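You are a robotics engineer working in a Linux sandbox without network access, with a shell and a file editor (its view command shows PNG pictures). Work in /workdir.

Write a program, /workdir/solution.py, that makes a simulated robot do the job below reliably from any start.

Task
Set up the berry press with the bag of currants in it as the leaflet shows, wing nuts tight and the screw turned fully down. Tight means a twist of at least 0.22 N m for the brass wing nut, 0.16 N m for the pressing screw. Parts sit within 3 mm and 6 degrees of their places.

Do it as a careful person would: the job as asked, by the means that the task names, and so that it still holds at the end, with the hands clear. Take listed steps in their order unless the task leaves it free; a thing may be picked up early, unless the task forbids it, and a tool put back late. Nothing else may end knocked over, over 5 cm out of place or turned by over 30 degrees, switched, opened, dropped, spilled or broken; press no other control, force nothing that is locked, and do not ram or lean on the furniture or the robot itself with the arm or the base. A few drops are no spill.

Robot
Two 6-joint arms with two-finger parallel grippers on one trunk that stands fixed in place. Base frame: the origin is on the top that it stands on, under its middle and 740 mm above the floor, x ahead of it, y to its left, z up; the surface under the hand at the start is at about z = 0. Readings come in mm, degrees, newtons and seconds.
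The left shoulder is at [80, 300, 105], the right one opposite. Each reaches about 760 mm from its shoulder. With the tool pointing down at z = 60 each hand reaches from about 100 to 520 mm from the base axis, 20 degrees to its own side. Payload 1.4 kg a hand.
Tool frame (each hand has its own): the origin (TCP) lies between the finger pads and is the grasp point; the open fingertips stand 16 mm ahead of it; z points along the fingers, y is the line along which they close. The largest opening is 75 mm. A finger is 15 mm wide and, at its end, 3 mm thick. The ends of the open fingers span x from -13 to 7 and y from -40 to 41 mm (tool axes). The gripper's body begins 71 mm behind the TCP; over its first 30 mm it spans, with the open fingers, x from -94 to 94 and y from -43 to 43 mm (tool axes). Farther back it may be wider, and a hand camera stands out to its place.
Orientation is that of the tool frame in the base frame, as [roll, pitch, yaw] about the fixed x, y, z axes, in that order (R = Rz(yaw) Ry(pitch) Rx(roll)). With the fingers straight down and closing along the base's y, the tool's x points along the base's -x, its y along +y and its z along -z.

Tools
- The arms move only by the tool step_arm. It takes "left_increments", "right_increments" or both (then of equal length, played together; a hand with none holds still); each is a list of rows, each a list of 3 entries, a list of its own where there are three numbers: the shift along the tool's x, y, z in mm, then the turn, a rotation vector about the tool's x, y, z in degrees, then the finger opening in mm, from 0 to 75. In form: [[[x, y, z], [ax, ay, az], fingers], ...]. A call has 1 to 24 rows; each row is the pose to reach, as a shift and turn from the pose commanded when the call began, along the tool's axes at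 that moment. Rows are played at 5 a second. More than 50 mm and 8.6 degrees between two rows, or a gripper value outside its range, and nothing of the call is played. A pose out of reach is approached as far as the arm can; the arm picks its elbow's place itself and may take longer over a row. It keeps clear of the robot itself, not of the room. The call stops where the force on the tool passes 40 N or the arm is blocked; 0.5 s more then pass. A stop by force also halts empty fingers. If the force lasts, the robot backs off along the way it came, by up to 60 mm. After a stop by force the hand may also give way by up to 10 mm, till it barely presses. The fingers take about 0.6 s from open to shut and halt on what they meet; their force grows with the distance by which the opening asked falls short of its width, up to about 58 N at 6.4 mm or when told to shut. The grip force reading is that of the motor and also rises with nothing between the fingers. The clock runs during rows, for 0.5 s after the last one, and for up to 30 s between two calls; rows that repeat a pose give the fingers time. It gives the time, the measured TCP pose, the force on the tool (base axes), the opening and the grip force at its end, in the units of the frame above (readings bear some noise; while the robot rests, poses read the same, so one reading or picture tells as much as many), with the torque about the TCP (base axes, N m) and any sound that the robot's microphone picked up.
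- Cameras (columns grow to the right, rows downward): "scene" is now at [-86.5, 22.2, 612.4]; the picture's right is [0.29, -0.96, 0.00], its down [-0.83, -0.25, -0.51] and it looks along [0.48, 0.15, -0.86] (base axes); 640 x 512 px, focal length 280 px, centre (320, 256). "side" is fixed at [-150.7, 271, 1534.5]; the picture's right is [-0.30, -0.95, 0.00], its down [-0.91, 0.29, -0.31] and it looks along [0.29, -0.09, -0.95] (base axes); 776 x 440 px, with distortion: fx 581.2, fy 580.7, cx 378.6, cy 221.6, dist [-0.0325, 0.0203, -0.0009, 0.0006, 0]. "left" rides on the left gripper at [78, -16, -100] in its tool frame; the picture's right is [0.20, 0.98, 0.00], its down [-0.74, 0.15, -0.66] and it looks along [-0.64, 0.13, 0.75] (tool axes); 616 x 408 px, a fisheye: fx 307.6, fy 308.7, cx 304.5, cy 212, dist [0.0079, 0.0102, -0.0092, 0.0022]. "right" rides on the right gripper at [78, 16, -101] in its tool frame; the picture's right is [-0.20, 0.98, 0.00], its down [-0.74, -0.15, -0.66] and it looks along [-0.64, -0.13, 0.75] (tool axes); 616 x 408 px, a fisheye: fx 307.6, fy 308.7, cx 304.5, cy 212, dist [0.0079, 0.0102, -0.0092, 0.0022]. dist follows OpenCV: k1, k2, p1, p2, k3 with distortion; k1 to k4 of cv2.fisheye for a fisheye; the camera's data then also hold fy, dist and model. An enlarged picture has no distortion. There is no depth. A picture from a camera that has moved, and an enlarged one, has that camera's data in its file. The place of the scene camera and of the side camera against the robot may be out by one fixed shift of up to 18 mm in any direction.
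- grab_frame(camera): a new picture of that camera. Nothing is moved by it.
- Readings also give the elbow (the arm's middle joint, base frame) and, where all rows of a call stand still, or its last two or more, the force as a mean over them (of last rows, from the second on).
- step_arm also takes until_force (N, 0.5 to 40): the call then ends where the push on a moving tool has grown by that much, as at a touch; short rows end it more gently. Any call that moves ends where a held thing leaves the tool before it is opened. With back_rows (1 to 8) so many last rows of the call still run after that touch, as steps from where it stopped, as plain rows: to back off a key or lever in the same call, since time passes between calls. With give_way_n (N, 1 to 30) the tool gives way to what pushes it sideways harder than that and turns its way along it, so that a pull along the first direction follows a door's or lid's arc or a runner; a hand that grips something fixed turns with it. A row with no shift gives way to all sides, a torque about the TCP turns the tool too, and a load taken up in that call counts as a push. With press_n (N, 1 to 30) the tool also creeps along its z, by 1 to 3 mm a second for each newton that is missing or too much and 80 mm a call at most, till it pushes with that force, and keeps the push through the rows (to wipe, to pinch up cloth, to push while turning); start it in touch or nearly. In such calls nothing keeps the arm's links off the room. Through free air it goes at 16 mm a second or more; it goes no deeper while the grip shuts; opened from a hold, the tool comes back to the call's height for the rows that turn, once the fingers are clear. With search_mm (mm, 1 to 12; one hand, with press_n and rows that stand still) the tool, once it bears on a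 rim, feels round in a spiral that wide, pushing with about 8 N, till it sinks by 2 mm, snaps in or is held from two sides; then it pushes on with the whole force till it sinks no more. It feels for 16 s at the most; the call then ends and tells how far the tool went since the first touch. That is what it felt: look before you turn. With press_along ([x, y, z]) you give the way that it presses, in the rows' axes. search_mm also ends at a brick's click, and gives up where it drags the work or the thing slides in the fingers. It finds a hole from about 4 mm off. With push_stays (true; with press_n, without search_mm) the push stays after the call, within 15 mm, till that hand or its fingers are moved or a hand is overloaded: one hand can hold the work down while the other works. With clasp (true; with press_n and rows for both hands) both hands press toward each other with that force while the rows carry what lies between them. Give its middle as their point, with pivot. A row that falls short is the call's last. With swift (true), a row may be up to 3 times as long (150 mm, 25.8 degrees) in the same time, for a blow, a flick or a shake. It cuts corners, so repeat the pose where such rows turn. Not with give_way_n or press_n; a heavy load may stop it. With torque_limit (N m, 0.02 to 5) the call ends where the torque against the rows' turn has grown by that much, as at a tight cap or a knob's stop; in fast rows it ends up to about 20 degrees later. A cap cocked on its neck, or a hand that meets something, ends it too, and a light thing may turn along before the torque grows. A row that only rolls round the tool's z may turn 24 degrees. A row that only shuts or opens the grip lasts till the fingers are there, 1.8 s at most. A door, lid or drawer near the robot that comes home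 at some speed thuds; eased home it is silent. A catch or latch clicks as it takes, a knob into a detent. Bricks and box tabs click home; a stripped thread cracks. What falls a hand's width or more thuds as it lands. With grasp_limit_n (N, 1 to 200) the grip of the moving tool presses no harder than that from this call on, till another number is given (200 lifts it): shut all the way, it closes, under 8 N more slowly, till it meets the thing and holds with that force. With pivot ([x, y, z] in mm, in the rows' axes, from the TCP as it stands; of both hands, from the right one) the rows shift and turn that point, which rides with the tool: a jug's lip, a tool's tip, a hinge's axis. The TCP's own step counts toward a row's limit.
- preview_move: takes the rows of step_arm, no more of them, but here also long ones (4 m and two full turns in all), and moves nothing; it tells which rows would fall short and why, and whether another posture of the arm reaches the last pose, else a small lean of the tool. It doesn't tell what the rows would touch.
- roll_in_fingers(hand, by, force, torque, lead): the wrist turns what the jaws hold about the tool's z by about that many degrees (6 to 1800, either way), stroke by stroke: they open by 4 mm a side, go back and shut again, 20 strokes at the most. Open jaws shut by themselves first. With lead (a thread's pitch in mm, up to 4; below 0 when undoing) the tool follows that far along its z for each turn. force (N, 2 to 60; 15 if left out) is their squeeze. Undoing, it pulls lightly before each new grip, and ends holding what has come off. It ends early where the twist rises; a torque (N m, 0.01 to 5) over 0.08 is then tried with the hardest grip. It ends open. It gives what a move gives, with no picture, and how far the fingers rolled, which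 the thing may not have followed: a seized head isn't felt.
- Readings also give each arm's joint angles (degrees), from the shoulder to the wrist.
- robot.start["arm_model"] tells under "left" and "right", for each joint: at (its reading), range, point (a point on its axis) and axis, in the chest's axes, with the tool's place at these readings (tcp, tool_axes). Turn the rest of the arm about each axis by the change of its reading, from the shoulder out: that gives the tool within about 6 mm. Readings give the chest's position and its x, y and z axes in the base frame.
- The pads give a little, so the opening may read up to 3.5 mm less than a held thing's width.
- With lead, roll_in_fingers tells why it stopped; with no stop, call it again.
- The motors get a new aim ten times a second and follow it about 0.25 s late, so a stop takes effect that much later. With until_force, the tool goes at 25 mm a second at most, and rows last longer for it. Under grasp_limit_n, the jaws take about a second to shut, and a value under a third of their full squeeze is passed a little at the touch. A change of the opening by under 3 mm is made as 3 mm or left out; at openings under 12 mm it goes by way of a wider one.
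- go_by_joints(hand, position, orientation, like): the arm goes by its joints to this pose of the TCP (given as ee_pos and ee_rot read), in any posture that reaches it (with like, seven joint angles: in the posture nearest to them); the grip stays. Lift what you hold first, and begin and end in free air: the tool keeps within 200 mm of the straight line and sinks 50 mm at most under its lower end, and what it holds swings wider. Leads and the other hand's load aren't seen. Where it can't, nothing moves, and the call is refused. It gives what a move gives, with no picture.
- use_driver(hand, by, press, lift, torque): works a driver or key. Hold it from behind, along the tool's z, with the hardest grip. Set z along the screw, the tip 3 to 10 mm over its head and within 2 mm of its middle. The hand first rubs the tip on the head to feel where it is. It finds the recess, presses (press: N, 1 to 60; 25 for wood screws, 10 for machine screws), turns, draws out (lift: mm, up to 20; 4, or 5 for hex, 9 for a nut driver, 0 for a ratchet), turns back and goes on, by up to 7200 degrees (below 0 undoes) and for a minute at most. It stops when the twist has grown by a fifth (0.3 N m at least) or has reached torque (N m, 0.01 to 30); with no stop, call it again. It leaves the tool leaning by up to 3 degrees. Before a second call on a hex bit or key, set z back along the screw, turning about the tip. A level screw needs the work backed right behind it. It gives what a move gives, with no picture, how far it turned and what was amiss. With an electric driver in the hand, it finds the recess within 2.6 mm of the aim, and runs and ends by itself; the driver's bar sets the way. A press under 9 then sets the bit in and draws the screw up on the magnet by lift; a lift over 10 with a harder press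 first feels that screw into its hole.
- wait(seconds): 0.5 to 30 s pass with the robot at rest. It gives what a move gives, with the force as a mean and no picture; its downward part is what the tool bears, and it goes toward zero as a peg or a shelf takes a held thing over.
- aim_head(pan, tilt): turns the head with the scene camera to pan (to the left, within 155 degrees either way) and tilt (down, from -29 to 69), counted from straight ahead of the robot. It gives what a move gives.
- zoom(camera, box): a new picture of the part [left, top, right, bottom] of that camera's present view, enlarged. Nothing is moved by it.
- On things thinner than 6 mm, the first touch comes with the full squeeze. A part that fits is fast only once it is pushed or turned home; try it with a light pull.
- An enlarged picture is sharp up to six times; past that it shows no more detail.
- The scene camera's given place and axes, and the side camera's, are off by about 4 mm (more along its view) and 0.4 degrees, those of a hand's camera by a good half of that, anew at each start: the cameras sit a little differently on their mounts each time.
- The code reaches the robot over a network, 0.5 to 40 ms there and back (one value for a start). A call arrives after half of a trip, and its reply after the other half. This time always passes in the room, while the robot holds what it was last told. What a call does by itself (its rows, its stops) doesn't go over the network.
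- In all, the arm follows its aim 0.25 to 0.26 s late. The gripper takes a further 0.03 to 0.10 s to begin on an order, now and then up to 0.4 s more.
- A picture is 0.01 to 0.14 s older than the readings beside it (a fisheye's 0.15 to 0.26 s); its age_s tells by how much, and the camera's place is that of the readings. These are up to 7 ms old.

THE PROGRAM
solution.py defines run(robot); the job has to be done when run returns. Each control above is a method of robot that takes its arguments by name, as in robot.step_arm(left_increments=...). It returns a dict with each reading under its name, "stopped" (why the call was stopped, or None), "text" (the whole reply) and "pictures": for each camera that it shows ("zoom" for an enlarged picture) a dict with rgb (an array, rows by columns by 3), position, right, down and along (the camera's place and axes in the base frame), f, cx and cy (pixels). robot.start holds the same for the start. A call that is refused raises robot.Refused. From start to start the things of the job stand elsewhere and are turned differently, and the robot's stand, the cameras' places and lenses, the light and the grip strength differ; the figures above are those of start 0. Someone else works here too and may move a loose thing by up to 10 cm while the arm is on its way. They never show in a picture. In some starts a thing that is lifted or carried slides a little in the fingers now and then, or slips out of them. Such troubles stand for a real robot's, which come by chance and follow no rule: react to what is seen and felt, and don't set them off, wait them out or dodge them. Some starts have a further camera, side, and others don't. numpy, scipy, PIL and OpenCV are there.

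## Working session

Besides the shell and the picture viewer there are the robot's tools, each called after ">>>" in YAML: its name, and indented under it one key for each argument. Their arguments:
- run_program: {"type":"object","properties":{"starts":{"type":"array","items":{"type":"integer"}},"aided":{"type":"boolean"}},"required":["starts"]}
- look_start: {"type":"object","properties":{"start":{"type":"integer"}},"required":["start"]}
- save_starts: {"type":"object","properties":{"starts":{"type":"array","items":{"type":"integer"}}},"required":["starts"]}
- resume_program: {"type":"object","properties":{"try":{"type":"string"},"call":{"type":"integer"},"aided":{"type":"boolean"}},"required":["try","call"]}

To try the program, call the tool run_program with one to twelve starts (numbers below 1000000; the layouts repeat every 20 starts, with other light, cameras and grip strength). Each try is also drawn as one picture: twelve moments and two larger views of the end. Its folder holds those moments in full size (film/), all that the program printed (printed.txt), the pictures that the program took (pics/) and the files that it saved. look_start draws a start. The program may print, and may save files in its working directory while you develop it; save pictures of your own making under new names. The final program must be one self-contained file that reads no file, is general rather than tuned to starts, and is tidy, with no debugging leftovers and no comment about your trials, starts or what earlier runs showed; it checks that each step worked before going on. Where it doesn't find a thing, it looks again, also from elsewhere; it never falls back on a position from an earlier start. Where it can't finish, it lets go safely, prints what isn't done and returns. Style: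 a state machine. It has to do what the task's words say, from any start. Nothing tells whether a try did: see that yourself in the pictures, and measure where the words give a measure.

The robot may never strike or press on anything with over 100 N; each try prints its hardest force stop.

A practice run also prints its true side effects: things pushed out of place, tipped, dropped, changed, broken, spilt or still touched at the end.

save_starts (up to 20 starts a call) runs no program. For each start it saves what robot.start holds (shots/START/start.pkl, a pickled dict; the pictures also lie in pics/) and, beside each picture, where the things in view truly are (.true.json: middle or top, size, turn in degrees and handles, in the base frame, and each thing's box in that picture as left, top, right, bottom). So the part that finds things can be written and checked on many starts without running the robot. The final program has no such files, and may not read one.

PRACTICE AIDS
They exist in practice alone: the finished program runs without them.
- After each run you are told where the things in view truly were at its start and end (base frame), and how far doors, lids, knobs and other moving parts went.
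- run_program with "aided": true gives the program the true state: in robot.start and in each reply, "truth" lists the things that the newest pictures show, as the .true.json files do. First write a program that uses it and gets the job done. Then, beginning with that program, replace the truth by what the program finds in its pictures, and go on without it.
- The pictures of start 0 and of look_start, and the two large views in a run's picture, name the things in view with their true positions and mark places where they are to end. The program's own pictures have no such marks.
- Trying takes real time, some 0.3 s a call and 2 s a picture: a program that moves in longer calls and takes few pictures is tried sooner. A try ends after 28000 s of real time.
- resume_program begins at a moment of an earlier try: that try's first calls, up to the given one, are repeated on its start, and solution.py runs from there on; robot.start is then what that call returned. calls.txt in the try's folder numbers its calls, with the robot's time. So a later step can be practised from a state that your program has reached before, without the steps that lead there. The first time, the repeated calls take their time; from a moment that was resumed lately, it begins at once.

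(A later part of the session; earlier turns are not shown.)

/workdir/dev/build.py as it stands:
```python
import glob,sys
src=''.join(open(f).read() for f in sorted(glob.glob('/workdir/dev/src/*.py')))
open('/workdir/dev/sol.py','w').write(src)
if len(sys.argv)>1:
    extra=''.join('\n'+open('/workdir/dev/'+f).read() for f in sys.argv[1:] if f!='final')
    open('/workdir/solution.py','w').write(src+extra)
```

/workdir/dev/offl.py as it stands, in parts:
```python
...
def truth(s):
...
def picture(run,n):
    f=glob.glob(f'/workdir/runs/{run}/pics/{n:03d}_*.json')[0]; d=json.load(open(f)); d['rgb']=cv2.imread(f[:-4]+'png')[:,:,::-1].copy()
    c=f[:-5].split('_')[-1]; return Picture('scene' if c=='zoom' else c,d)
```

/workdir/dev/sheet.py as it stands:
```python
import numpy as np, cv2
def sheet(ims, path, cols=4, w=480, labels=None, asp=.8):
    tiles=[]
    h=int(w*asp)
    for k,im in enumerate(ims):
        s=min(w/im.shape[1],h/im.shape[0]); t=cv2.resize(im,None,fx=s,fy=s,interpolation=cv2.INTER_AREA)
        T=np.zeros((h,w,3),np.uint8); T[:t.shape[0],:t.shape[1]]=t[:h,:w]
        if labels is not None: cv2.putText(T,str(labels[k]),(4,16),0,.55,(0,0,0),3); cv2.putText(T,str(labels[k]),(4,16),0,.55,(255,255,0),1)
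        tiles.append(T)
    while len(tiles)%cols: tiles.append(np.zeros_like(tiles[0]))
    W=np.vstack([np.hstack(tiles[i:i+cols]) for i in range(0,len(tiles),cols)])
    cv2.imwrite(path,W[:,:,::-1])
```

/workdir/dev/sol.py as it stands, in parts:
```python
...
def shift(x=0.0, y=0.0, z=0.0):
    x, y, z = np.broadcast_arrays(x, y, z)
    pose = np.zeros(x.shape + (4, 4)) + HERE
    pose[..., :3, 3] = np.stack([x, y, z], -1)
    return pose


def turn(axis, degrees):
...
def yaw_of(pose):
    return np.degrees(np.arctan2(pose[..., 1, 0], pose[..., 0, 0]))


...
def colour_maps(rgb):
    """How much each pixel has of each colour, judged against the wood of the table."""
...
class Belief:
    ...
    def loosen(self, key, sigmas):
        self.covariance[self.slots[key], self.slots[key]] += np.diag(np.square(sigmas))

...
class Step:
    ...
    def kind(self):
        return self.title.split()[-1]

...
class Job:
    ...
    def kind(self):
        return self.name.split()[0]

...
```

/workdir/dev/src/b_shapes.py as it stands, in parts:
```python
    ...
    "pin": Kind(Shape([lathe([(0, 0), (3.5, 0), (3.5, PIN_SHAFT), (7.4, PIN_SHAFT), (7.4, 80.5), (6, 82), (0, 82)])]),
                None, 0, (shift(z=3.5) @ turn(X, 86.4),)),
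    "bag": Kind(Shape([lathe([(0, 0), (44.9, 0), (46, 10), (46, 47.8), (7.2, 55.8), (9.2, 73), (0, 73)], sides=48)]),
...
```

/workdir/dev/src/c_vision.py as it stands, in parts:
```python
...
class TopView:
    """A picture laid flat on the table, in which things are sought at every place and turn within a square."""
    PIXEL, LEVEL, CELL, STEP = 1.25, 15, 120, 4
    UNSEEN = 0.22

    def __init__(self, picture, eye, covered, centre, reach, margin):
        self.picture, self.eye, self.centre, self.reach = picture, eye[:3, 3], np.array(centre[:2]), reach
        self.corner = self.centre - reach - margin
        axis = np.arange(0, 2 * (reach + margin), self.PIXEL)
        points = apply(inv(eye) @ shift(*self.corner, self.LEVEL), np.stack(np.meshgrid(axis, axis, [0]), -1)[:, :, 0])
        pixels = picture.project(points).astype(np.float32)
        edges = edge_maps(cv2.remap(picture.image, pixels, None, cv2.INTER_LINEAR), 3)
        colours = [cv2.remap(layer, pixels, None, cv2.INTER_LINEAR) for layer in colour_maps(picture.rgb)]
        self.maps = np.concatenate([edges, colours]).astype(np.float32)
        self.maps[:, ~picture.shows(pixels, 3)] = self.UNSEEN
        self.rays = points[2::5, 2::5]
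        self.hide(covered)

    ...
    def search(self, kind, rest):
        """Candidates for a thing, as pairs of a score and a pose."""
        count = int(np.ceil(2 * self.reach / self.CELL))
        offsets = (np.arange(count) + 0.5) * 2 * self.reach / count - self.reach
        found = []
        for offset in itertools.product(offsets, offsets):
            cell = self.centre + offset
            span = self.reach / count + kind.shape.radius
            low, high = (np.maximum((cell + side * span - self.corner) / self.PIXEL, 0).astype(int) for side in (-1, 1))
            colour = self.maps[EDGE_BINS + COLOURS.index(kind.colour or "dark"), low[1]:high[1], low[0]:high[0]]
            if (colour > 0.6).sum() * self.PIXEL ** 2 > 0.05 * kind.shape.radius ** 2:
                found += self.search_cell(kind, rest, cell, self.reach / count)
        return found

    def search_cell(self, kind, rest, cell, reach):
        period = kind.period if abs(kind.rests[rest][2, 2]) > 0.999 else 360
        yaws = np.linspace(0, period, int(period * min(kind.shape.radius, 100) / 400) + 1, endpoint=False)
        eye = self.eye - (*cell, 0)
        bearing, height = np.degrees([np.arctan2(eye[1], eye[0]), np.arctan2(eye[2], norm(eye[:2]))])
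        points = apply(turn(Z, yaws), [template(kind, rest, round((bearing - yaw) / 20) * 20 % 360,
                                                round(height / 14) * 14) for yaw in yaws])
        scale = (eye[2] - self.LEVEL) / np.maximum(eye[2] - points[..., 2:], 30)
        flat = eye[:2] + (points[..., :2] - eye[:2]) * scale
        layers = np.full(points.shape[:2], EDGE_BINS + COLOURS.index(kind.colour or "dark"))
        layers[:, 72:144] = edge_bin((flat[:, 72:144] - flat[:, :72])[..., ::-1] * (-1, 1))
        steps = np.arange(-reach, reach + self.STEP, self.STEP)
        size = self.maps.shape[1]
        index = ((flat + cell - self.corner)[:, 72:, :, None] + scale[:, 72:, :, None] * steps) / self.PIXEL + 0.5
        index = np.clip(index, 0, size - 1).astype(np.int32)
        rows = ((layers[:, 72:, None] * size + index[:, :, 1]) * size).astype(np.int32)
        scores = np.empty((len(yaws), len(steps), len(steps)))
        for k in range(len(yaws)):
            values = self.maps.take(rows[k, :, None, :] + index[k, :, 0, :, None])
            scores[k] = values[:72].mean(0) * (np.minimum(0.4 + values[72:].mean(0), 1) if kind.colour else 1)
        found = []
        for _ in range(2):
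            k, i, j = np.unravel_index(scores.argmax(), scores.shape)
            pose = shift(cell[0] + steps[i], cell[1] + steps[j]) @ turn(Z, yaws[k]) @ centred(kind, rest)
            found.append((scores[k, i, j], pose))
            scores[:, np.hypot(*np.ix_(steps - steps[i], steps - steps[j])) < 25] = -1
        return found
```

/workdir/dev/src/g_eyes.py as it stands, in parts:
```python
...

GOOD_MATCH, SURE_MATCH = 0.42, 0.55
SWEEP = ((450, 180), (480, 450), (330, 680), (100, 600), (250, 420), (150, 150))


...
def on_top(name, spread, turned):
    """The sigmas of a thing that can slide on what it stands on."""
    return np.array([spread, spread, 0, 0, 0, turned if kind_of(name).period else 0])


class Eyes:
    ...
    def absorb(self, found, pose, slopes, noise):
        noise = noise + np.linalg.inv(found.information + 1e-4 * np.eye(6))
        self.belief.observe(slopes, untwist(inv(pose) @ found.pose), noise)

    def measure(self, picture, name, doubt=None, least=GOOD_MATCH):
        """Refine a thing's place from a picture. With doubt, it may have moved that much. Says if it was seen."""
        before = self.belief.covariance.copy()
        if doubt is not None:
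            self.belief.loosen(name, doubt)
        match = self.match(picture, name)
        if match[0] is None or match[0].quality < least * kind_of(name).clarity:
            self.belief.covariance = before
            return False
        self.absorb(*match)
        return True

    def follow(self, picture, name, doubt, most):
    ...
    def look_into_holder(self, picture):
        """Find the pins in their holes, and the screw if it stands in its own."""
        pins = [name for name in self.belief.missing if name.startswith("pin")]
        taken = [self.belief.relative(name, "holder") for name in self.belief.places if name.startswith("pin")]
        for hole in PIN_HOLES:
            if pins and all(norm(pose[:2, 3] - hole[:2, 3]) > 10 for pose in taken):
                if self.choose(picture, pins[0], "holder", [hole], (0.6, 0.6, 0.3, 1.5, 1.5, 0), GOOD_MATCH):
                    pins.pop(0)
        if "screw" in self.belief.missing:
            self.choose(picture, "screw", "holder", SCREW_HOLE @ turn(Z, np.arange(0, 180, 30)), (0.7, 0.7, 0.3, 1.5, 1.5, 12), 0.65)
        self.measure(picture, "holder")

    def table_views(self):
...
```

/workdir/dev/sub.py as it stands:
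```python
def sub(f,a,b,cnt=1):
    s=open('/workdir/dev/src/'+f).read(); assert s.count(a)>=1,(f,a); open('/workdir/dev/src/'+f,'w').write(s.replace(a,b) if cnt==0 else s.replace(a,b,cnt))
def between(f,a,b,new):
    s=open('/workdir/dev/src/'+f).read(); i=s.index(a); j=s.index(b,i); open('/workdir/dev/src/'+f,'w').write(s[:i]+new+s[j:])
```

```bash
cd /workdir/dev; cat x_dev.py; cat lg tr; cat ov.py offl.py; cat ../runs/027_start25/printed.txt | head; ls -la ../runs/027_start25/ ../runs/027_start25/pics
```

```text
# ======================= development hooks
import pickle as _pk, time as _tm, glob as _gl, os as _os, sys as _sys, types as _ty, traceback as _tb, json as _js
np.set_printoptions(precision=1,suppress=True,linewidth=200)
_CFG=_js.load(open('/workdir/dev/cfg.json'))
_LOG=open('log.txt','w',buffering=1); _S={'n':0,'t':0.,'pic':0}
def log(*a): print(f"[{_S['n']} {_S['t']:.0f}]",*a,file=_LOG)
def _f(v): return ' '.join(f'{x:.1f}' for x in v)
class _Proxy:
    def __init__(s,r): s._r=r; s.start=r.start; s.Refused=r.Refused
    def __getattr__(s,k):
        def call(**a):
            r=getattr(s._r,k)(**a); _S['n']+=1
            _S['t']=r.get('time',_S['t'])
            if r.get('truth'): _S['truth']=r['truth']
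            if k not in('grab_frame','zoom','aim_head'):
                h=a.get('hand') or ('left' if 'left_increments' in a else 'right'); rows=a.get(h+'_increments')
                opt=' '.join(f'{x}={np.round(y,2) if not isinstance(y,str) else y}' for x,y in a.items() if not x.endswith('increments'))
                extra=[l for l in r['text'].split('\n') if l and not l.startswith(('left_','right_','time','chest','head','left joints allow','right joints allow'))]
                log('  >',k,h[0],(f'{len(rows)}r {_f(rows[-1][0])} | {_f(rows[-1][1])} g{rows[-1][2]:.0f}' if rows else ''),opt or '','@',_f(r[h+'_ee_pos']),'F',_f(r[h+'_ft_force']),'M',' '.join(f'{x:.2f}' for x in r[h+'_moment']),'gap',r[h+'_finger_gap'],r[h+'_grasp_force'],(r['stopped'] or '')[:130],' / '.join(l for l in extra if not l.startswith(('stopped in','stops so far')))[:300])
            return r
        return call
def _draw(eyes,pic,name,tag):
    b=eyes.belief; im=pic.rgb.copy()
    if name in b.places:
        T=inv(b.eye(pic))@b.pose(name); f=Fit(pic,kind_of(name).shape,T,np.zeros((6,6)),eyes.cover(pic,name))
        for u,v in f.trace(T)[1].round().astype(int): im[v,u]=(0,255,255)
    _os.makedirs('ov',exist_ok=True); cv2.imwrite(f"ov/{_S['n']:04d}_{name.replace(' ','')}_{tag}.jpg",im[:,:,::-1],[1,92])
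_m0,_ab0,_id0=Eyes.match,Eyes.absorb,Eyes.identify
def _match(s,p,n):
    r=_m0(s,p,n); _S['m']=r; return r
def _absorb(s,*m): _S['m']=m; return _ab0(s,*m)
def _seer(f0):
    def _measure(s,p,n,*a,**k):
        ok=f0(s,p,n,*a,**k); f,pose=_S['m'][:2]; b=s.belief; par=b.places[n].parent
        c=shift(*kind_of(n).shape.centre)
        log('    see',p.camera[0],n,'OK' if ok else 'NO',f'q{f.quality:.2f} n{f.points} inn {_f(untwist(inv(pose@c)@f.pose@c))}' if f else '',f'| on {par} {_f(b.value(n))}',f"| press {_f(untwist(b.relative(n,'press')))}" if 'press' in b.places and n!='press' and norm(b.relative(n,'press')[:2,3])<125 else f'| at {_f(b.pose(n)[:3,3])}')
        if _CFG.get('draw') and (n not in('press',) or not ok or _CFG['draw']>1): _draw(s,p,n,'ok' if ok else 'no')
        return ok
    return _measure
def _identify(s,n,v):
    ok=_id0(s,n,v); log('    identify',n,(f"q{_S['m'][0].quality:.2f} " if _S['m'][0] else '')+_f(s.belief.middle(n)) if ok else 'NO'); return ok
Eyes.match,Eyes.absorb,Eyes.identify,Eyes.measure,Eyes.follow=_match,_absorb,_identify,_seer(Eyes.measure),_seer(Eyes.follow)
class _P(_pk.Pickler):
    def persistent_id(s,o):
        if isinstance(o,_Proxy): return 'robot'
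        if isinstance(o,type) and globals().get(o.__name__) is o and o.__module__==__name__: return 'c:'+o.__name__
class _U(_pk.Unpickler):
    def persistent_load(s,i): return s.robot if i=='robot' else globals()[i[2:]]
def _save(job,state):
    _os.makedirs('st',exist_ok=True); rig=job.rig; reply=rig.reply; rig.reply={k:v for k,v in reply.items() if k!='pictures'}
    view=rig.view; v=Picture.__new__(Picture); v.__dict__.update({k:x for k,x in view.__dict__.items() if k not in('image','edges')}); v.rgb=None; rig.view=v
    with open(f"st/{_S['n']:04d}_{_S['t']:.2f}_{state}.pkl",'wb') as f: _P(f).dump(job)
    rig.reply,rig.view=reply,view
def _wrap_state(name):
    f0=getattr(Job,name)
    def f(s,*a):
        if not a:
            if _S.get('saved')!=_S['n'] and _sys._getframe(1).f_code.co_name=='run': _save(s,name); _S['saved']=_S['n']
            m=s.move
            log('==',name,'|',s.step.title if s.step else 'END',s.name,(f'{m.hand} lean {m.grasp.lean} w{m.grasp.width} cost {m.cost:.1f} final {m.final}' if m and name=='approach' else ''),f'wall {_tm.time()-_S["w"]:.0f}')
            if name=='plan' and len(s.done)>=_CFG.get('stop',99): return None
        try: return f0(s,*a)
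        except Trouble as e: log('!! Trouble',e); raise
    f.__name__=name; setattr(Job,name,f)
for _n in _CFG['states']:
    if hasattr(Job,_n): _wrap_state(_n)
def run(robot):
    _S['w']=_tm.time(); r=_Proxy(robot); t=robot.start['time']; _S['t']=t
    try:
        if t<0.5: job=Job(r); job.run()
        else:
            start=_os.getcwd().split('_start')[-1].split('_')[0]; best=None
            for f in sorted(_gl.glob(f'/workdir/runs/*_start{start}/st/*.pkl')+_gl.glob(f'/workdir/runs/*_start{start}_*/st/*.pkl')):
                n,tt,state=_os.path.basename(f)[:-4].split('_',2)
                if abs(float(tt)-t)<0.35:
                    u=_U(open(f,'rb')); u.robot=r; j=u.load()
                    d=sum(norm(j.rig.read[h][:3,3]-robot.start[h+'_ee_pos']) for h in SIDE if h+'_ee_pos' in robot.start)+abs(float(tt)-t)
                    if best is None or d<=best[0]: best=(d,f,j,int(n),state)
            d,f,job,_S['n'],state=best; log('resumed',f,d); state=_CFG.get('state') or state
            for k,v in _CFG.get('set',{}).items(): job.__dict__.setdefault(k,eval(v))
            job.begin=getattr(job,state) if hasattr(job,state) else _ty.MethodType(globals()[state],job); b=job.begin; del job.begin
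            Job.begin=lambda s:b(); job.run()
    except Exception as e: log(_tb.format_exc()); print(repr(e)[:200])
    log('FINAL',{k:_f(untwist(job.belief.relative(v,'press'))) for k,v in job.done.items()})
    print('done',len(job.done),dict(job.troubles),dict(job.corrections),f"sim {_S['t']:.0f} wall {_tm.time()-_S['w']:.0f} calls {_S['n']}")
#!/bin/bash
# lg run from to [grep -v pattern]
awk -v a=$2 -v b=$3 '{n=substr($1,2)+0} n>=a && n<=b' /workdir/runs/$1/log.txt | grep -vE "${4:-ZZZZ}" | sed 's/> step_arm />/; s/  */ /g; s/| -*0.0 -*0.0 -*0.0 g/g/; s/stopped in row/STOP/; s/the force on the tool changed by as much as was asked.*/force/; s/ | on [a-z]* [-0-9. ]*|/ |/' | cut -c1-${W:-200}
#!/bin/bash
# compact trace: tr run from to name-regex
awk -v a=$2 -v b=$3 '{n=substr($1,2)+0} n>=a && n<=b' /workdir/runs/$1/log.txt | grep -E "see . ($4)|  > |==|!!" | sed 's/> step_arm />/; s/  */ /g; s/| -*0.0 -*0.0 -*0.0 g/g/; s/ M .* gap/ gap/; s/stopped in row \([0-9]*\) ([a-z ]*): the force on the tool changed.*/STOP\1/; s/ wall.*//; s/see \(.\) \(.*\) \(OK\|NO\) \(q[0-9.]*\).*| \(press\|at\)/=> \1 \2 \3 \4/; s/ @ [-0-9. ]* F/ F/' | awk '/=>/{sub(/^\[[0-9 ]*\]/,""); printf "%s",$0; next}{printf "\n%s",$0}' | cut -c1-${W:-220}; echo
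import sys,glob,cv2,os
sys.path.insert(0,'/workdir/dev')
from sheet import sheet
d=sys.argv[1]; d=d if os.path.isdir(d) else '/workdir/runs/'+d; fs=[]
cols=3; w=616
for a in sys.argv[2:]:
    if a.startswith('c='): cols=int(a[2:]); continue
    if a.startswith('w='): w=int(a[2:]); continue
    n,_,k=a.partition(':')
    fs+=sorted(glob.glob(f'{d}/ov/{int(n):04d}_{k}*.jpg'))[:1]
sheet([cv2.imread(f)[:,:,::-1] for f in fs],'/workdir/m.png',min(cols,len(fs)),w,[os.path.basename(f) for f in fs],asp=408/616)
from sol import *
import sol,pickle,time,json,glob
from sheet import sheet
np.set_printoptions(precision=2,suppress=True,linewidth=170)
def truth(s):
    th={}
    for f in glob.glob(f'/workdir/shots/{s%20}/pics/*.true.json'):
        for t in json.load(open(f))['things']: th[(t['name'],tuple(t['centre']))]=t
    out={}
    for t in th.values():
        n=t['name']; k=[k for k in('holder','grid','half','pin','bag','disc','yoke','nut','screw','leaflet','basin') if k in n][0]
        c=t['centre']; T=shift(c[0],c[1])@turn(Z,t['yaw'])
        if k in('grid','yoke'): T=T@turn(Z,90)
        if k=='half': T=T@turn(Z,180)@shift(-26.5)
        if k=='pin': T=T@shift(z=6)
        if k=='screw': T=T@KINDS['screw'].rests[0]@shift(z=-43) if t['tilt']>45 else T@shift(z=6)
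        if k=='screw' and t['tilt']>45: T[2,3]=6.6
        if k=='leaflet': T=T@turn(Z,90)@shift(-96)
        if k in('half','pin','nut'): k+=' 2' if k+' 1' in out else ' 1'
        out[k]=T
    return out
class FakeRig:
    def __init__(s,b): s.belief=b; s.gap={h:75 for h in SIDE}
def mkpic(d):
    p=Picture.__new__(Picture); p.__dict__.update(d); p.camera='scene'; return p
def draw(eyes,pic,names=None,scale=1):
    b=eyes.belief; im=cv2.resize(pic.rgb,None,fx=scale,fy=scale,interpolation=cv2.INTER_CUBIC).copy()
    for n in names or b.places:
        T=inv(b.eye(pic))@b.pose(n); f=Fit(pic,kind_of(n).shape,T,np.zeros((6,6)),eyes.cover(pic,n))
        for u,v in ((f.trace(T)[1]+.5)*scale-.5).round().astype(int): im[v,u]=(0,255,255)
    return im
def load(s):
    L=pickle.load(open(f'/workdir/runs/006_start{s}/log.pkl','rb'))[:-1]
    b=Belief(); b.joints=L[0][2]; return b,Eyes(FakeRig(b)),{t:mkpic(d) for t,d,_ in L}
STARTS=[0,1,2,3,4,6,7,8,10,13,15,17]
import os
class _U(pickle.Unpickler):
    def persistent_load(s,i): return None if i=='robot' else getattr(sol,i[2:])
def state(run,n=None):
    fs=sorted(glob.glob(f'/workdir/runs/{run}/st/*.pkl')); fs=[f for f in fs if n is None or int(os.path.basename(f)[:4])<=n]
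    return _U(open(fs[-1],'rb')).load()
def picture(run,n):
    f=glob.glob(f'/workdir/runs/{run}/pics/{n:03d}_*.json')[0]; d=json.load(open(f)); d['rgb']=cv2.imread(f[:-4]+'png')[:,:,::-1].copy()
    c=f[:-5].split('_')[-1]; return Picture('scene' if c=='zoom' else c,d)
../runs/027_start25/:
total 1168
drwxr-xr-x  6 agent agent    4096 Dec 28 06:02 .
drwxr-xr-x 53 agent agent    4096 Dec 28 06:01 ..
-rw-r--r--  1 agent agent     450 Jan  1  1970 calls.txt
drwxr-xr-x  2 agent agent    4096 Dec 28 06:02 film
-rw-r--r--  1 agent agent 1050899 Jan  1  1970 film.png
-rw-r--r--  1 agent agent    1601 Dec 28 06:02 log.txt
drwxr-xr-x  2 agent agent    4096 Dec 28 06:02 ov
drwxr-xr-x  2 agent agent    4096 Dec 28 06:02 pics
-rw-r--r--  1 agent agent       0 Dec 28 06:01 printed.txt
-rw-r--r--  1 agent agent  110114 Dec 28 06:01 solution.py
drwxr-xr-x  2 agent agent    4096 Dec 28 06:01 st

../runs/027_start25/pics:
total 8704
drwxr-xr-x 2 agent agent   4096 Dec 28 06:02 .
drwxr-xr-x 6 agent agent   4096 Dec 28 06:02 ..
-rw-r--r-- 1 agent agent    271 Jan  1  1970 000_left.json
-rw-r--r-- 1 agent agent 288405 Jan  1  1970 000_left.png
-rw-r--r-- 1 agent agent    269 Jan  1  1970 000_right.json
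-rw-r--r-- 1 agent agent 329450 Jan  1  1970 000_right.png
-rw-r--r-- 1 agent agent    192 Jan  1  1970 000_scene.json
-rw-r--r-- 1 agent agent 429094 Jan  1  1970 000_scene.png
-rw-r--r-- 1 agent agent    274 Jan  1  1970 000_side.json
-rw-r--r-- 1 agent agent 538814 Jan  1  1970 000_side.png
-rw-r--r-- 1 agent agent    195 Jan  1  1970 007_zoom.json
-rw-r--r-- 1 agent agent 312079 Jan  1  1970 007_zoom.png
-rw-r--r-- 1 agent agent    195 Jan  1  1970 008_zoom.json
-rw-r--r-- 1 agent agent 313770 Jan  1  1970 008_zoom.png
-rw-r--r-- 1 agent agent    195 Jan  1  1970 010_scene.json
-rw-r--r-- 1 agent agent 406526 Jan  1  1970 010_scene.png
-rw-r--r-- 1 agent agent    196 Jan  1  1970 011_zoom.json
-rw-r--r-- 1 agent agent 411441 Jan  1  1970 011_zoom.png
-rw-r--r-- 1 agent agent    194 Jan  1  1970 013_scene.json
-rw-r--r-- 1 agent agent 435074 Jan  1  1970 013_scene.png
-rw-r--r-- 1 agent agent    192 Jan  1  1970 014_zoom.json
-rw-r--r-- 1 agent agent 425067 Jan  1  1970 014_zoom.png
-rw-r--r-- 1 agent agent    193 Jan  1  1970 015_zoom.json
-rw-r--r-- 1 agent agent 375178 Jan  1  1970 015_zoom.png
-rw-r--r-- 1 agent agent    193 Jan  1  1970 016_zoom.json
-rw-r--r-- 1 agent agent 383344 Jan  1  1970 016_zoom.png
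-rw-r--r-- 1 agent agent    194 Jan  1  1970 017_zoom.json
-rw-r--r-- 1 agent agent 392780 Jan  1  1970 017_zoom.png
-rw-r--r-- 1 agent agent    192 Jan  1  1970 018_zoom.json
-rw-r--r-- 1 agent agent 407768 Jan  1  1970 018_zoom.png
-rw-r--r-- 1 agent agent    190 Jan  1  1970 020_scene.json
-rw-r--r-- 1 agent agent 411590 Jan  1  1970 020_scene.png
-rw-r--r-- 1 agent agent    188 Jan  1  1970 021_zoom.json
-rw-r--r-- 1 agent agent 359968 Jan  1  1970 021_zoom.png
-rw-r--r-- 1 agent agent    189 Jan  1  1970 022_zoom.json
-rw-r--r-- 1 agent agent 399602 Jan  1  1970 022_zoom.png
-rw-r--r-- 1 agent agent    191 Jan  1  1970 023_zoom.json
-rw-r--r-- 1 agent agent 356073 Jan  1  1970 023_zoom.png
-rw-r--r-- 1 agent agent    191 Jan  1  1970 024_zoom.json
-rw-r--r-- 1 agent agent 366267 Jan  1  1970 024_zoom.png
-rw-r--r-- 1 agent agent    192 Jan  1  1970 026_scene.json
-rw-r--r-- 1 agent agent 389696 Jan  1  1970 026_scene.png
-rw-r--r-- 1 agent agent    193 Jan  1  1970 027_zoom.json
-rw-r--r-- 1 agent agent 352667 Jan  1  1970 027_zoom.png
-rw-r--r-- 1 agent agent    196 Jan  1  1970 028_zoom.json
-rw-r--r-- 1 agent agent 339995 Jan  1  1970 028_zoom.png
-rw-r--r-- 1 agent agent    197 Jan  1  1970 029_zoom.json
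-rw-r--r-- 1 agent agent 336442 Jan  1  1970 029_zoom.png
```

```bash
free -m; nproc; cat /sys/fs/cgroup/memory.max /sys/fs/cgroup/memory.peak /sys/fs/cgroup/memory.events 2>/dev/null; dmesg 2>/dev/null | tail -5; df -h /workdir; du -sh /workdir/runs; ulimit -a | head -20
```

```text
               total        used        free      shared  buff/cache   available
Mem:            3984         352        3434          13         426        3631
Swap:              0           0           0
2
Filesystem      Size  Used Avail Use% Mounted on
/dev/vda        252G  4.1G   78G   5% /
2.6G	/workdir/runs
real-time non-blocking time  (microseconds, -R) unlimited
core file size              (blocks, -c) 0
data seg size               (kbytes, -d) unlimited
scheduling priority                 (-e) 0
file size                   (blocks, -f) unlimited
pending signals                     (-i) 15873
max locked memory           (kbytes, -l) 8192
max memory size             (kbytes, -m) unlimited
open files                          (-n) 20000
pipe size                (512 bytes, -p) 8
POSIX message queues         (bytes, -q) 819200
real-time priority                  (-r) 0
stack size                  (kbytes, -s) 8192
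cpu time                   (seconds, -t) unlimited
max user processes                  (-u) 15873
virtual memory              (kbytes, -v) unlimited
file locks                          (-x) unlimited
```

```bash
cd /workdir/dev; export OMP_NUM_THREADS=1; cat > e1.py <<'E'
from sub import *
sub('c_vision.py','''    PIXEL, LEVEL, CELL, STEP = 1.25, 15, 120, 4
    UNSEEN = 0.22
''','''    SIZE, LEVEL, CELL, STEP = 528, 15, 120, 4
    FULL, UNSEEN = 100, 22
''')
sub('c_vision.py','''        self.corner = self.centre - reach - margin
        axis = np.arange(0, 2 * (reach + margin), self.PIXEL)
''','''        self.corner, self.pixel = self.centre - reach - margin, 2 * (reach + margin) / self.SIZE
        axis = np.arange(self.SIZE) * self.pixel
''')
sub('c_vision.py','self.maps = np.concatenate([edges, colours]).astype(np.float32)','self.maps = np.round(self.FULL * np.concatenate([edges, colours])).astype(np.int8)')
sub('c_vision.py','self.rays = points[2::5, 2::5]','self.rays = points[2::5, 2::5].copy()')
sub('c_vision.py','/ self.PIXEL, 0)','/ self.pixel, 0)')
sub('c_vision.py','(colour > 0.6).sum() * self.PIXEL ** 2','(colour > 0.6 * self.FULL).sum() * self.pixel ** 2')
sub('c_vision.py','''        size = self.maps.shape[1]
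        index = ((flat + cell - self.corner)[:, 72:, :, None] + scale[:, 72:, :, None] * steps) / self.PIXEL + 0.5
        index = np.clip(index, 0, size - 1).astype(np.int32)
        rows = ((layers[:, 72:, None] * size + index[:, :, 1]) * size).astype(np.int32)
''','''        index = ((flat + cell - self.corner)[:, 72:, :, None] + scale[:, 72:, :, None] * steps) / self.pixel + 0.5
        index = np.clip(index, 0, self.SIZE - 1).astype(np.int32)
        rows = ((layers[:, 72:, None] * self.SIZE + index[:, :, 1]) * self.SIZE).astype(np.int32)
''')
sub('c_vision.py','''            scores[k] = values[:72].mean(0) * (np.minimum(0.4 + values[72:].mean(0), 1) if kind.colour else 1)
''','''            edges, colour = (part.sum(0, np.int16) / (len(part) * self.FULL) for part in (values[:72], values[72:]))
            scores[k] = edges * (np.minimum(0.4 + colour, 1) if kind.colour else 1)
''')
E
python3 e1.py; python3 build.py x_dev.py; python3 t17.py; grep -E "identify|pin|holder|!!" ../runs/027_start26/log.txt | cut -c1-170 | head -50
```

```text
start 79.0234375
[7, 8, 11, 14, 15, 16, 17, 18, 21, 22, 23, 24, 27, 28, 29]
144.3203125 87.5859375
views 169.7109375 169.9921875
True 170.5234375 170.7890625
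True 170.5234375 170.80859375
[11 15]     identify leaflet q0.97 679.4 67.0 132.5
[11 15]     identify basin NO
[25 22]     identify press q0.79 336.8 152.6 88.6
[26 22]     see s pin 1 NO q0.28 n104 inn -4.8 -3.2 -4.7 0.9 -2.1 -2.2 | on holder 0.0 0.0 0.0 0.0 0.0 0.0 | at 171.5 -176.8 6.0
[26 22]     see s pin 1 NO q0.27 n105 inn -3.3 -4.8 -1.5 1.4 -2.4 0.3 | on holder 0.0 0.0 0.0 0.0 0.0 0.0 | at 183.7 -122.1 6.0
[26 22]     see s screw NO q0.28 n221 inn 0.8 1.9 1.3 -1.5 -2.8 10.7 | on holder 0.0 0.0 0.0 0.0 0.0 0.0 | at 243.0 -164.0 6.0
[26 22]     see s holder NO q0.36 n395 inn -3.8 5.2 -0.7 0.3 -0.1 0.1 | on table -1.3 0.3 0.0 0.0 0.0 -2.9 | at 214.7 -157.7 0.0
[26 22]     identify holder q0.36 214.7 -157.7 20.1
[26 22]     identify half 1 q0.83 235.7 518.7 45.0
[26 22]     identify half 2 q0.73 168.3 332.2 45.0
[26 22]     identify bag q0.72 478.1 282.5 36.5
[26 22]     identify disc q0.85 134.9 116.5 14.0
[26 22]     identify yoke q0.91 526.3 47.4 9.0
[26 22]     identify grid q0.73 413.7 477.0 8.0
[26 22]     identify screw q0.66 416.3 -224.0 9.6
[26 22]     identify nut 1 q0.83 278.6 -39.8 11.0
[26 22]     identify nut 2 q0.81 344.7 -9.0 11.0
[26 22]     identify pin 1 q0.55 293.5 -174.7 6.1
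[26 22]     identify pin 2 NO
[55 89]     see r holder NO  | on table -3.4 -1.4 0.0 0.0 0.0 -2.9 | at 212.6 -159.4 0.0
[55 89]     see r pin 1 NO q0.18 n79 inn -1.4 -1.4 0.2 0.8 -0.7 -0.0 | on table -4.7 -6.2 0.0 0.0 0.0 0.0 | at 298.0 -216.6 3.5
[55 89]     see r pin 2 NO  | on holder 0.0 0.0 0.0 0.0 0.0 0.0 | at 169.3 -178.5 6.0
[55 89]     see r pin 2 NO  | on holder 0.0 0.0 0.0 0.0 0.0 0.0 | at 181.6 -123.9 6.0
[55 89]     see r holder NO  | on table -3.5 -1.5 0.0 0.0 0.0 -2.9 | at 212.5 -159.5 0.0
[55 89]     identify pin 2 NO
[57 91]     identify pin 2 NO
[59 94]     identify pin 2 NO
[61 96]     identify pin 2 NO
[63 101]     see r pin 1 NO  | on table -4.7 -6.2 0.0 0.0 0.0 0.0 | at 298.0 -216.5 3.5
[63 101]     identify pin 2 NO
[67 114]     identify pin 2 q0.65 438.4 283.9 6.1
[157 219] == plan | front pin half 2  wall 355
[157 219] == approach | front pin pin 2 left lean -24 w14.8 cost 3.6 final True wall 366
[160 236]     see l pin 2 NO q0.10 n77 inn 0.9 -0.9 -4.9 1.6 0.2 0.2 | on table 8.9 3.2 0.0 0.0 0.0 0.0 | at 457.8 247.9 3.5
[160 236] == hunt | front pin pin 2  wall 379
[162 241]     identify pin 2 NO
[162 241] == plan | front pin pin 2  wall 385
[162 241] !! Trouble no hand can take the pin to its place
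[162 241] == recover | front pin pin 2  wall 395
[162 241] == plan | front pin pin 2  wall 395
[162 241] !! Trouble no hand can take the pin to its place
[162 241] == recover | front pin pin 2  wall 404
[162 241] == plan | front pin pin 2  wall 404
[162 241] !! Trouble no hand can take the pin to its place
[162 241] == recover | front pin pin 2  wall 415
[162 241] == plan | front pin pin 2  wall 415
[162 241] !! Trouble no hand can take the pin to its place
[162 241] == recover | front pin pin 2  wall 424
[162 241] == plan | front pin pin 2  wall 424
[162 241] !! Trouble no hand can take the pin to its place
```

```bash
cd /workdir/dev; export OMP_NUM_THREADS=1; python3 -c "
from offl import *
t=truth(26)
for k,T in t.items(): print(k,T[:3,3],round(float(yaw_of(T))))
"; ls ../runs/027_start26/ov | head -8; python3 ov.py 027_start26 26:holder 26:pin c=2 w=640
```

```text
grid [417. 479.   0.] 40
half 1 [196.01 328.94   0.  ] 169
half 2 [226.8  496.98   0.  ] 65
pin 1 [ 182. -124.    6.] -102
pin 2 [ 170. -179.    6.] -102
bag [482. 284.   0.] 34
disc [133. 114.   0.] 6
yoke [525.  45.   0.] 20
nut 1 [343. -11.   0.] 35
nut 2 [277. -42.   0.] 43
screw [ 373.21 -231.99    6.6 ] 94
holder [ 214. -160.    0.] -102
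0004_footleft_ok.jpg
0005_footright_ok.jpg
0026_holder_no.jpg
0026_pin1_no.jpg
0026_screw_no.jpg
0055_holder_no.jpg
0055_nut1_ok.jpg
0055_nut2_ok.jpg
```

View /workdir/m.png

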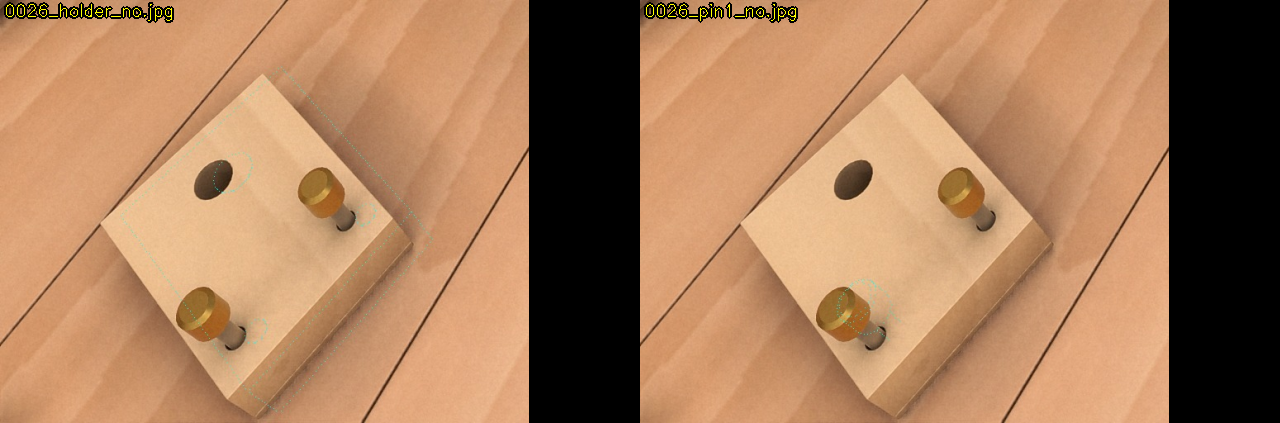

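```bash
cd /workdir/dev; export OMP_NUM_THREADS=1; head -12 ../runs/027_start26/log.txt | tail -8 | cut -c1-200; head -27 ../runs/027_start26/calls.txt | tr '\n' ';'; for f in ../runs/027_start26/pics/0[012]*_{zoom,scene}.json; do echo $(basename $f) $(cat $f | tr -d ' \n"'); done | sort | cut -c1-220
```

```text
[4 11]     see s foot left OK q0.97 n162 inn -2.2 16.7 0.8 0.2 0.3 0.7 | on table 0.0 0.0 0.0 0.0 0.0 0.0 | at 60.0 300.0 0.0
[5 11]     see s foot right OK q0.93 n205 inn -4.5 -0.3 2.0 0.1 0.1 -0.9 | on table 0.0 0.0 0.0 0.0 0.0 0.0 | at 60.0 -300.0 0.0
[11 15]     identify leaflet q0.97 679.4 67.0 132.5
[11 15]     identify basin NO
[25 22]     identify press q0.79 336.8 152.6 88.6
[26 22]     see s pin 1 NO q0.28 n104 inn -4.8 -3.2 -4.7 0.9 -2.1 -2.2 | on holder 0.0 0.0 0.0 0.0 0.0 0.0 | at 171.5 -176.8 6.0
[26 22]     see s pin 1 NO q0.27 n105 inn -3.3 -4.8 -1.5 1.4 -2.4 0.3 | on holder 0.0 0.0 0.0 0.0 0.0 0.0 | at 183.7 -122.1 6.0
[26 22]     see s screw NO q0.28 n221 inn 0.8 1.9 1.3 -1.5 -2.8 10.7 | on holder 0.0 0.0 0.0 0.0 0.0 0.0 | at 243.0 -164.0 6.0
1 4.8 s step_arm;2 10.1 s step_arm;3 10.8 s step_arm;4 10.8 s zoom;5 10.9 s zoom;6 12.5 s aim_head;7 12.5 s grab_frame;8 12.5 s zoom;9 14.8 s aim_head;10 14.8 s grab_frame;11 14.8 s zoom;12 17.6 s zoom;13 17.7 s zoom;14 17.8 s zoom;15 18.0 s zoom;16 19.5 s aim_head;17 19.5 s grab_frame;18 19.5 s zoom;19 19.6 s zoom;20 19.8 s zoom;21 19.9 s zoom;22 21.8 s aim_head;23 21.8 s grab_frame;24 21.8 s zoom;25 22.0 s zoom;26 25.4 s zoom;27 37.6 s aim_head;000_scene.json {position:[-89.1,22.9,610.3],right:[0.307,-0.9517,0.0],down:[-0.8341,-0.269,-0.4816],along:[0.4583,0.1478,-0.8764],f:273.8,cx:320.0,cy:256.0,age_s:0.046}
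005_zoom.json {position:[-89.1,22.9,610.3],right:[0.307,-0.9517,0.0],down:[-0.8341,-0.269,-0.4816],along:[0.4583,0.1478,-0.8764],f:1279.9,cx:755.5,cy:69.7,age_s:0.045}
006_zoom.json {position:[-89.1,22.9,610.3],right:[0.307,-0.9517,0.0],down:[-0.8341,-0.269,-0.4816],along:[0.4583,0.1478,-0.8764],f:1113.2,cx:-350.1,cy:-236.2,age_s:0.022}
008_scene.json {position:[-61.8,-37.5,655.2],right:[-0.357,-0.9341,0.0],down:[-0.5108,0.1952,-0.8373],along:[0.7821,-0.2989,-0.5468],f:273.8,cx:320.0,cy:256.0,age_s:0.022}
009_zoom.json {position:[-61.8,-37.5,655.2],right:[-0.3571,-0.9341,0.0],down:[-0.5107,0.1952,-0.8373],along:[0.7821,-0.299,-0.5468],f:605.2,cx:346.0,cy:221.3,age_s:0.019}
011_scene.json {position:[-63.3,37.3,651.3],right:[0.3598,-0.933,0.0],down:[-0.5389,-0.2078,-0.8164],along:[0.7617,0.2938,-0.5776],f:273.8,cx:320.0,cy:256.0,age_s:0.031}
012_zoom.json {position:[-63.3,37.3,651.3],right:[0.3599,-0.933,0.0],down:[-0.5389,-0.2078,-0.8164],along:[0.7617,0.2938,-0.5776],f:610.7,cx:313.0,cy:250.1,age_s:0.018}
013_zoom.json {position:[-63.3,37.3,651.3],right:[0.36,-0.933,0.0],down:[-0.5388,-0.2079,-0.8164],along:[0.7616,0.2939,-0.5776],f:806.3,cx:822.0,cy:-26.7,age_s:0.039}
014_zoom.json {position:[-63.3,37.3,651.3],right:[0.36,-0.933,0.0],down:[-0.5388,-0.2079,-0.8164],along:[0.7616,0.2939,-0.5776],f:1060.3,cx:703.0,cy:154.5,age_s:0.036}
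015_zoom.json {position:[-63.3,37.3,651.3],right:[0.36,-0.933,0.0],down:[-0.5388,-0.2079,-0.8164],along:[0.7616,0.2939,-0.5776],f:708.6,cx:510.0,cy:-95.8,age_s:0.019}
016_zoom.json {position:[-63.3,37.3,651.3],right:[0.36,-0.933,0.0],down:[-0.5388,-0.2079,-0.8164],along:[0.7616,0.2939,-0.5776],f:962.7,cx:391.0,cy:85.5,age_s:0.025}
018_scene.json {position:[-92.7,-0.0,604.3],right:[-0.0002,-1.0,0.0],down:[-0.9137,0.0001,-0.4064],along:[0.4064,-0.0001,-0.9137],f:273.8,cx:320.0,cy:256.0,age_s:0.036}
019_zoom.json {position:[-92.7,-0.0,604.3],right:[-0.0002,-1.0,0.0],down:[-0.9137,0.0002,-0.4064],along:[0.4064,-0.0001,-0.9137],f:720.4,cx:337.6,cy:280.1,age_s:0.022}
020_zoom.json {position:[-92.7,-0.0,604.3],right:[-0.0002,-1.0,0.0],down:[-0.9137,0.0002,-0.4063],along:[0.4063,-0.0001,-0.9137],f:855.5,cx:339.1,cy:585.7,age_s:0.029}
021_zoom.json {position:[-92.7,-0.0,604.3],right:[-0.0003,-1.0,0.0],down:[-0.9137,0.0002,-0.4063],along:[0.4063,-0.0001,-0.9137],f:720.7,cx:3.8,cy:281.1,age_s:0.045}
022_zoom.json {position:[-92.7,-0.0,604.3],right:[-0.0003,-1.0,0.0],down:[-0.9137,0.0002,-0.4063],along:[0.4063,-0.0001,-0.9137],f:855.7,cx:5.1,cy:586.7,age_s:0.042}
024_scene.json {position:[-118.8,-91.2,643.6],right:[-0.9115,-0.4113,0.0],down:[-0.2621,0.581,-0.7705],along:[0.3169,-0.7024,-0.6374],f:273.8,cx:320.0,cy:256.0,age_s:0.048}
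025_zoom.json {position:[-118.8,-91.2,643.6],right:[-0.9115,-0.4113,0.0],down:[-0.2621,0.581,-0.7706],along:[0.3169,-0.7024,-0.6374],f:939.5,cx:401.7,cy:141.4,age_s:0.035}
026_zoom.json {position:[-118.8,-91.2,643.6],right:[-0.9116,-0.4112,0.0],down:[-0.2621,0.581,-0.7706],along:[0.3168,-0.7024,-0.6374],f:1045.4,cx:706.4,cy:228.5,age_s:0.041}
027_zoom.json {position:[-118.8,-91.2,643.6],right:[-0.9116,-0.4112,0.0],down:[-0.2621,0.581,-0.7706],along:[0.3168,-0.7024,-0.6373],f:1349.1,cx:1028.6,cy:-632.2,age_s:0.021}
```

```bash
cd /workdir/dev; export OMP_NUM_THREADS=1; cat > e1.py <<'E'
from sub import *
sub('g_eyes.py','''        self.absorb(*match)
        for view in views:''','''        self.absorb(*match)
        self.belief.loosen(name, on_top(name, HEAD_PLAY, 1) * (picture.camera == "scene"))
        for view in views:''')
sub('g_eyes.py','GOOD_MATCH, SURE_MATCH = 0.42, 0.55\n','GOOD_MATCH, SURE_MATCH = 0.42, 0.55\nHEAD_PLAY = 3\n')
sub('g_eyes.py','''        pins = [name for name in self.belief.missing if name.startswith("pin")]
''','''        if not self.measure(picture, "holder", on_top("holder", 1, 1)):
            return
        pins = [name for name in self.belief.missing if name.startswith("pin")]
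''')
sub('g_eyes.py','''(0.7, 0.7, 0.3, 1.5, 1.5, 12), 0.65)
        self.measure(picture, "holder")
''','''(0.7, 0.7, 0.3, 1.5, 1.5, 12), 0.65)
''')
sub('b_shapes.py','''                None, 0, (shift(z=3.5) @ turn(X, 86.4),)),''','''                "brass", 0, (shift(z=3.5) @ turn(X, 86.4),)),''')
E
python3 e1.py; python3 build.py x_dev.py; python3 -c "
from offl import *
p=picture('027_start26',27); c=colour_maps(p.rgb)
sheet([p.rgb,(np.dstack([c[2],c[3],c[4]])*255).astype(np.uint8)],'/workdir/m.png',2,400)
"; grep -E "==|!!" ../runs/027_start21/log.txt | grep -vE "wind|stir" | awk '{print $1,$4,$6,$7,$8,$9,$10,$11,$12}' | head -48 | tr '\n' ';' | sed 's/ wall [0-9]*//g'; tail -1 ../runs/027_start21/log.txt
```

```text
[4 survey grid None   ;[30 calibrate grid None   ;[55 sweep grid None   ;[55 plan grid None   ;[57 approach grid grid left lean 16 w56.7 cost;[60 grasp grid grid   ;[67 carry grid grid   ;[70 fit grid grid   ;[76 release grid grid   ;[78 check grid grid   ;[79 plan left half grid  ;[79 approach left half half 1 left lean 24;[81 grasp left half half 1 ;[88 carry left half half 1 ;[90 fit left half half 1 ;[98 release left half half 1 ;[100 check left half half 1 ;[101 plan right half half 1 ;[103 approach right half half 2 right lean 16;[106 grasp right half half 2 ;[115 carry right half half 2 ;[118 fit right half half 2 ;[126 release right half half 2 ;[128 check right half half 2 ;[129 plan front pin half 2 ;[129 approach front pin pin 1 right lean 24;[131 grasp front pin pin 1 ;[138 carry front pin pin 1 ;[141 fit front pin pin 1 ;[155 release front pin pin 1 ;[157 check front pin pin 1 ;[158 plan back pin pin 1 ;[158 approach back pin pin 2 right lean 32;[160 grasp back pin pin 2 ;[169 carry back pin pin 2 ;[171 fit back pin pin 2 ;[187 release back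 pin pin 2 ;[189 check back pin pin 2 ;[190 plan bag pin 2  ;[190 approach bag bag right lean 24 w17 cost;[192 grasp bag bag   ;[205 carry bag bag   ;[207 fit bag bag   ;[215 release bag bag   ;[217 check bag bag   ;[218 plan disc bag   ;[218 approach disc disc right lean 16 w37 cost;[220 grasp disc disc   ;[768 1104] FINAL {'grid': '0.2 0.4 29.6 -0.3 0.5 179.9', 'left half': '-2.9 0.1 36.2 -0.0 -0.1 88.3', 'right half': '-1.3 0.3 36.3 0.0 -0.1 -90.6', 'front pin': '-72.8 0.7 52.7 0.7 0.1 29.9', 'back pin': '69.8 -0.6 52.9 -0.7 1.1 -0.3', 'bag': '-0.3 -0.5 45.8 0.1 -0.1 29.8', 'disc': '-0.4 0.5 99.6 0.5 -0.2 29.3', 'yoke': '0.6 0.6 144.2 -0.0 -1.3 0.1', 'left nut': '0.2 100.4 158.8 0.4 -0.3 -50.4', 'right nut': '-0.3 -99.7 158.3 0.3 0.1 109.9', 'screw': '1.5 0.7 125.4 -0.2 -0.3 31.0'}
```

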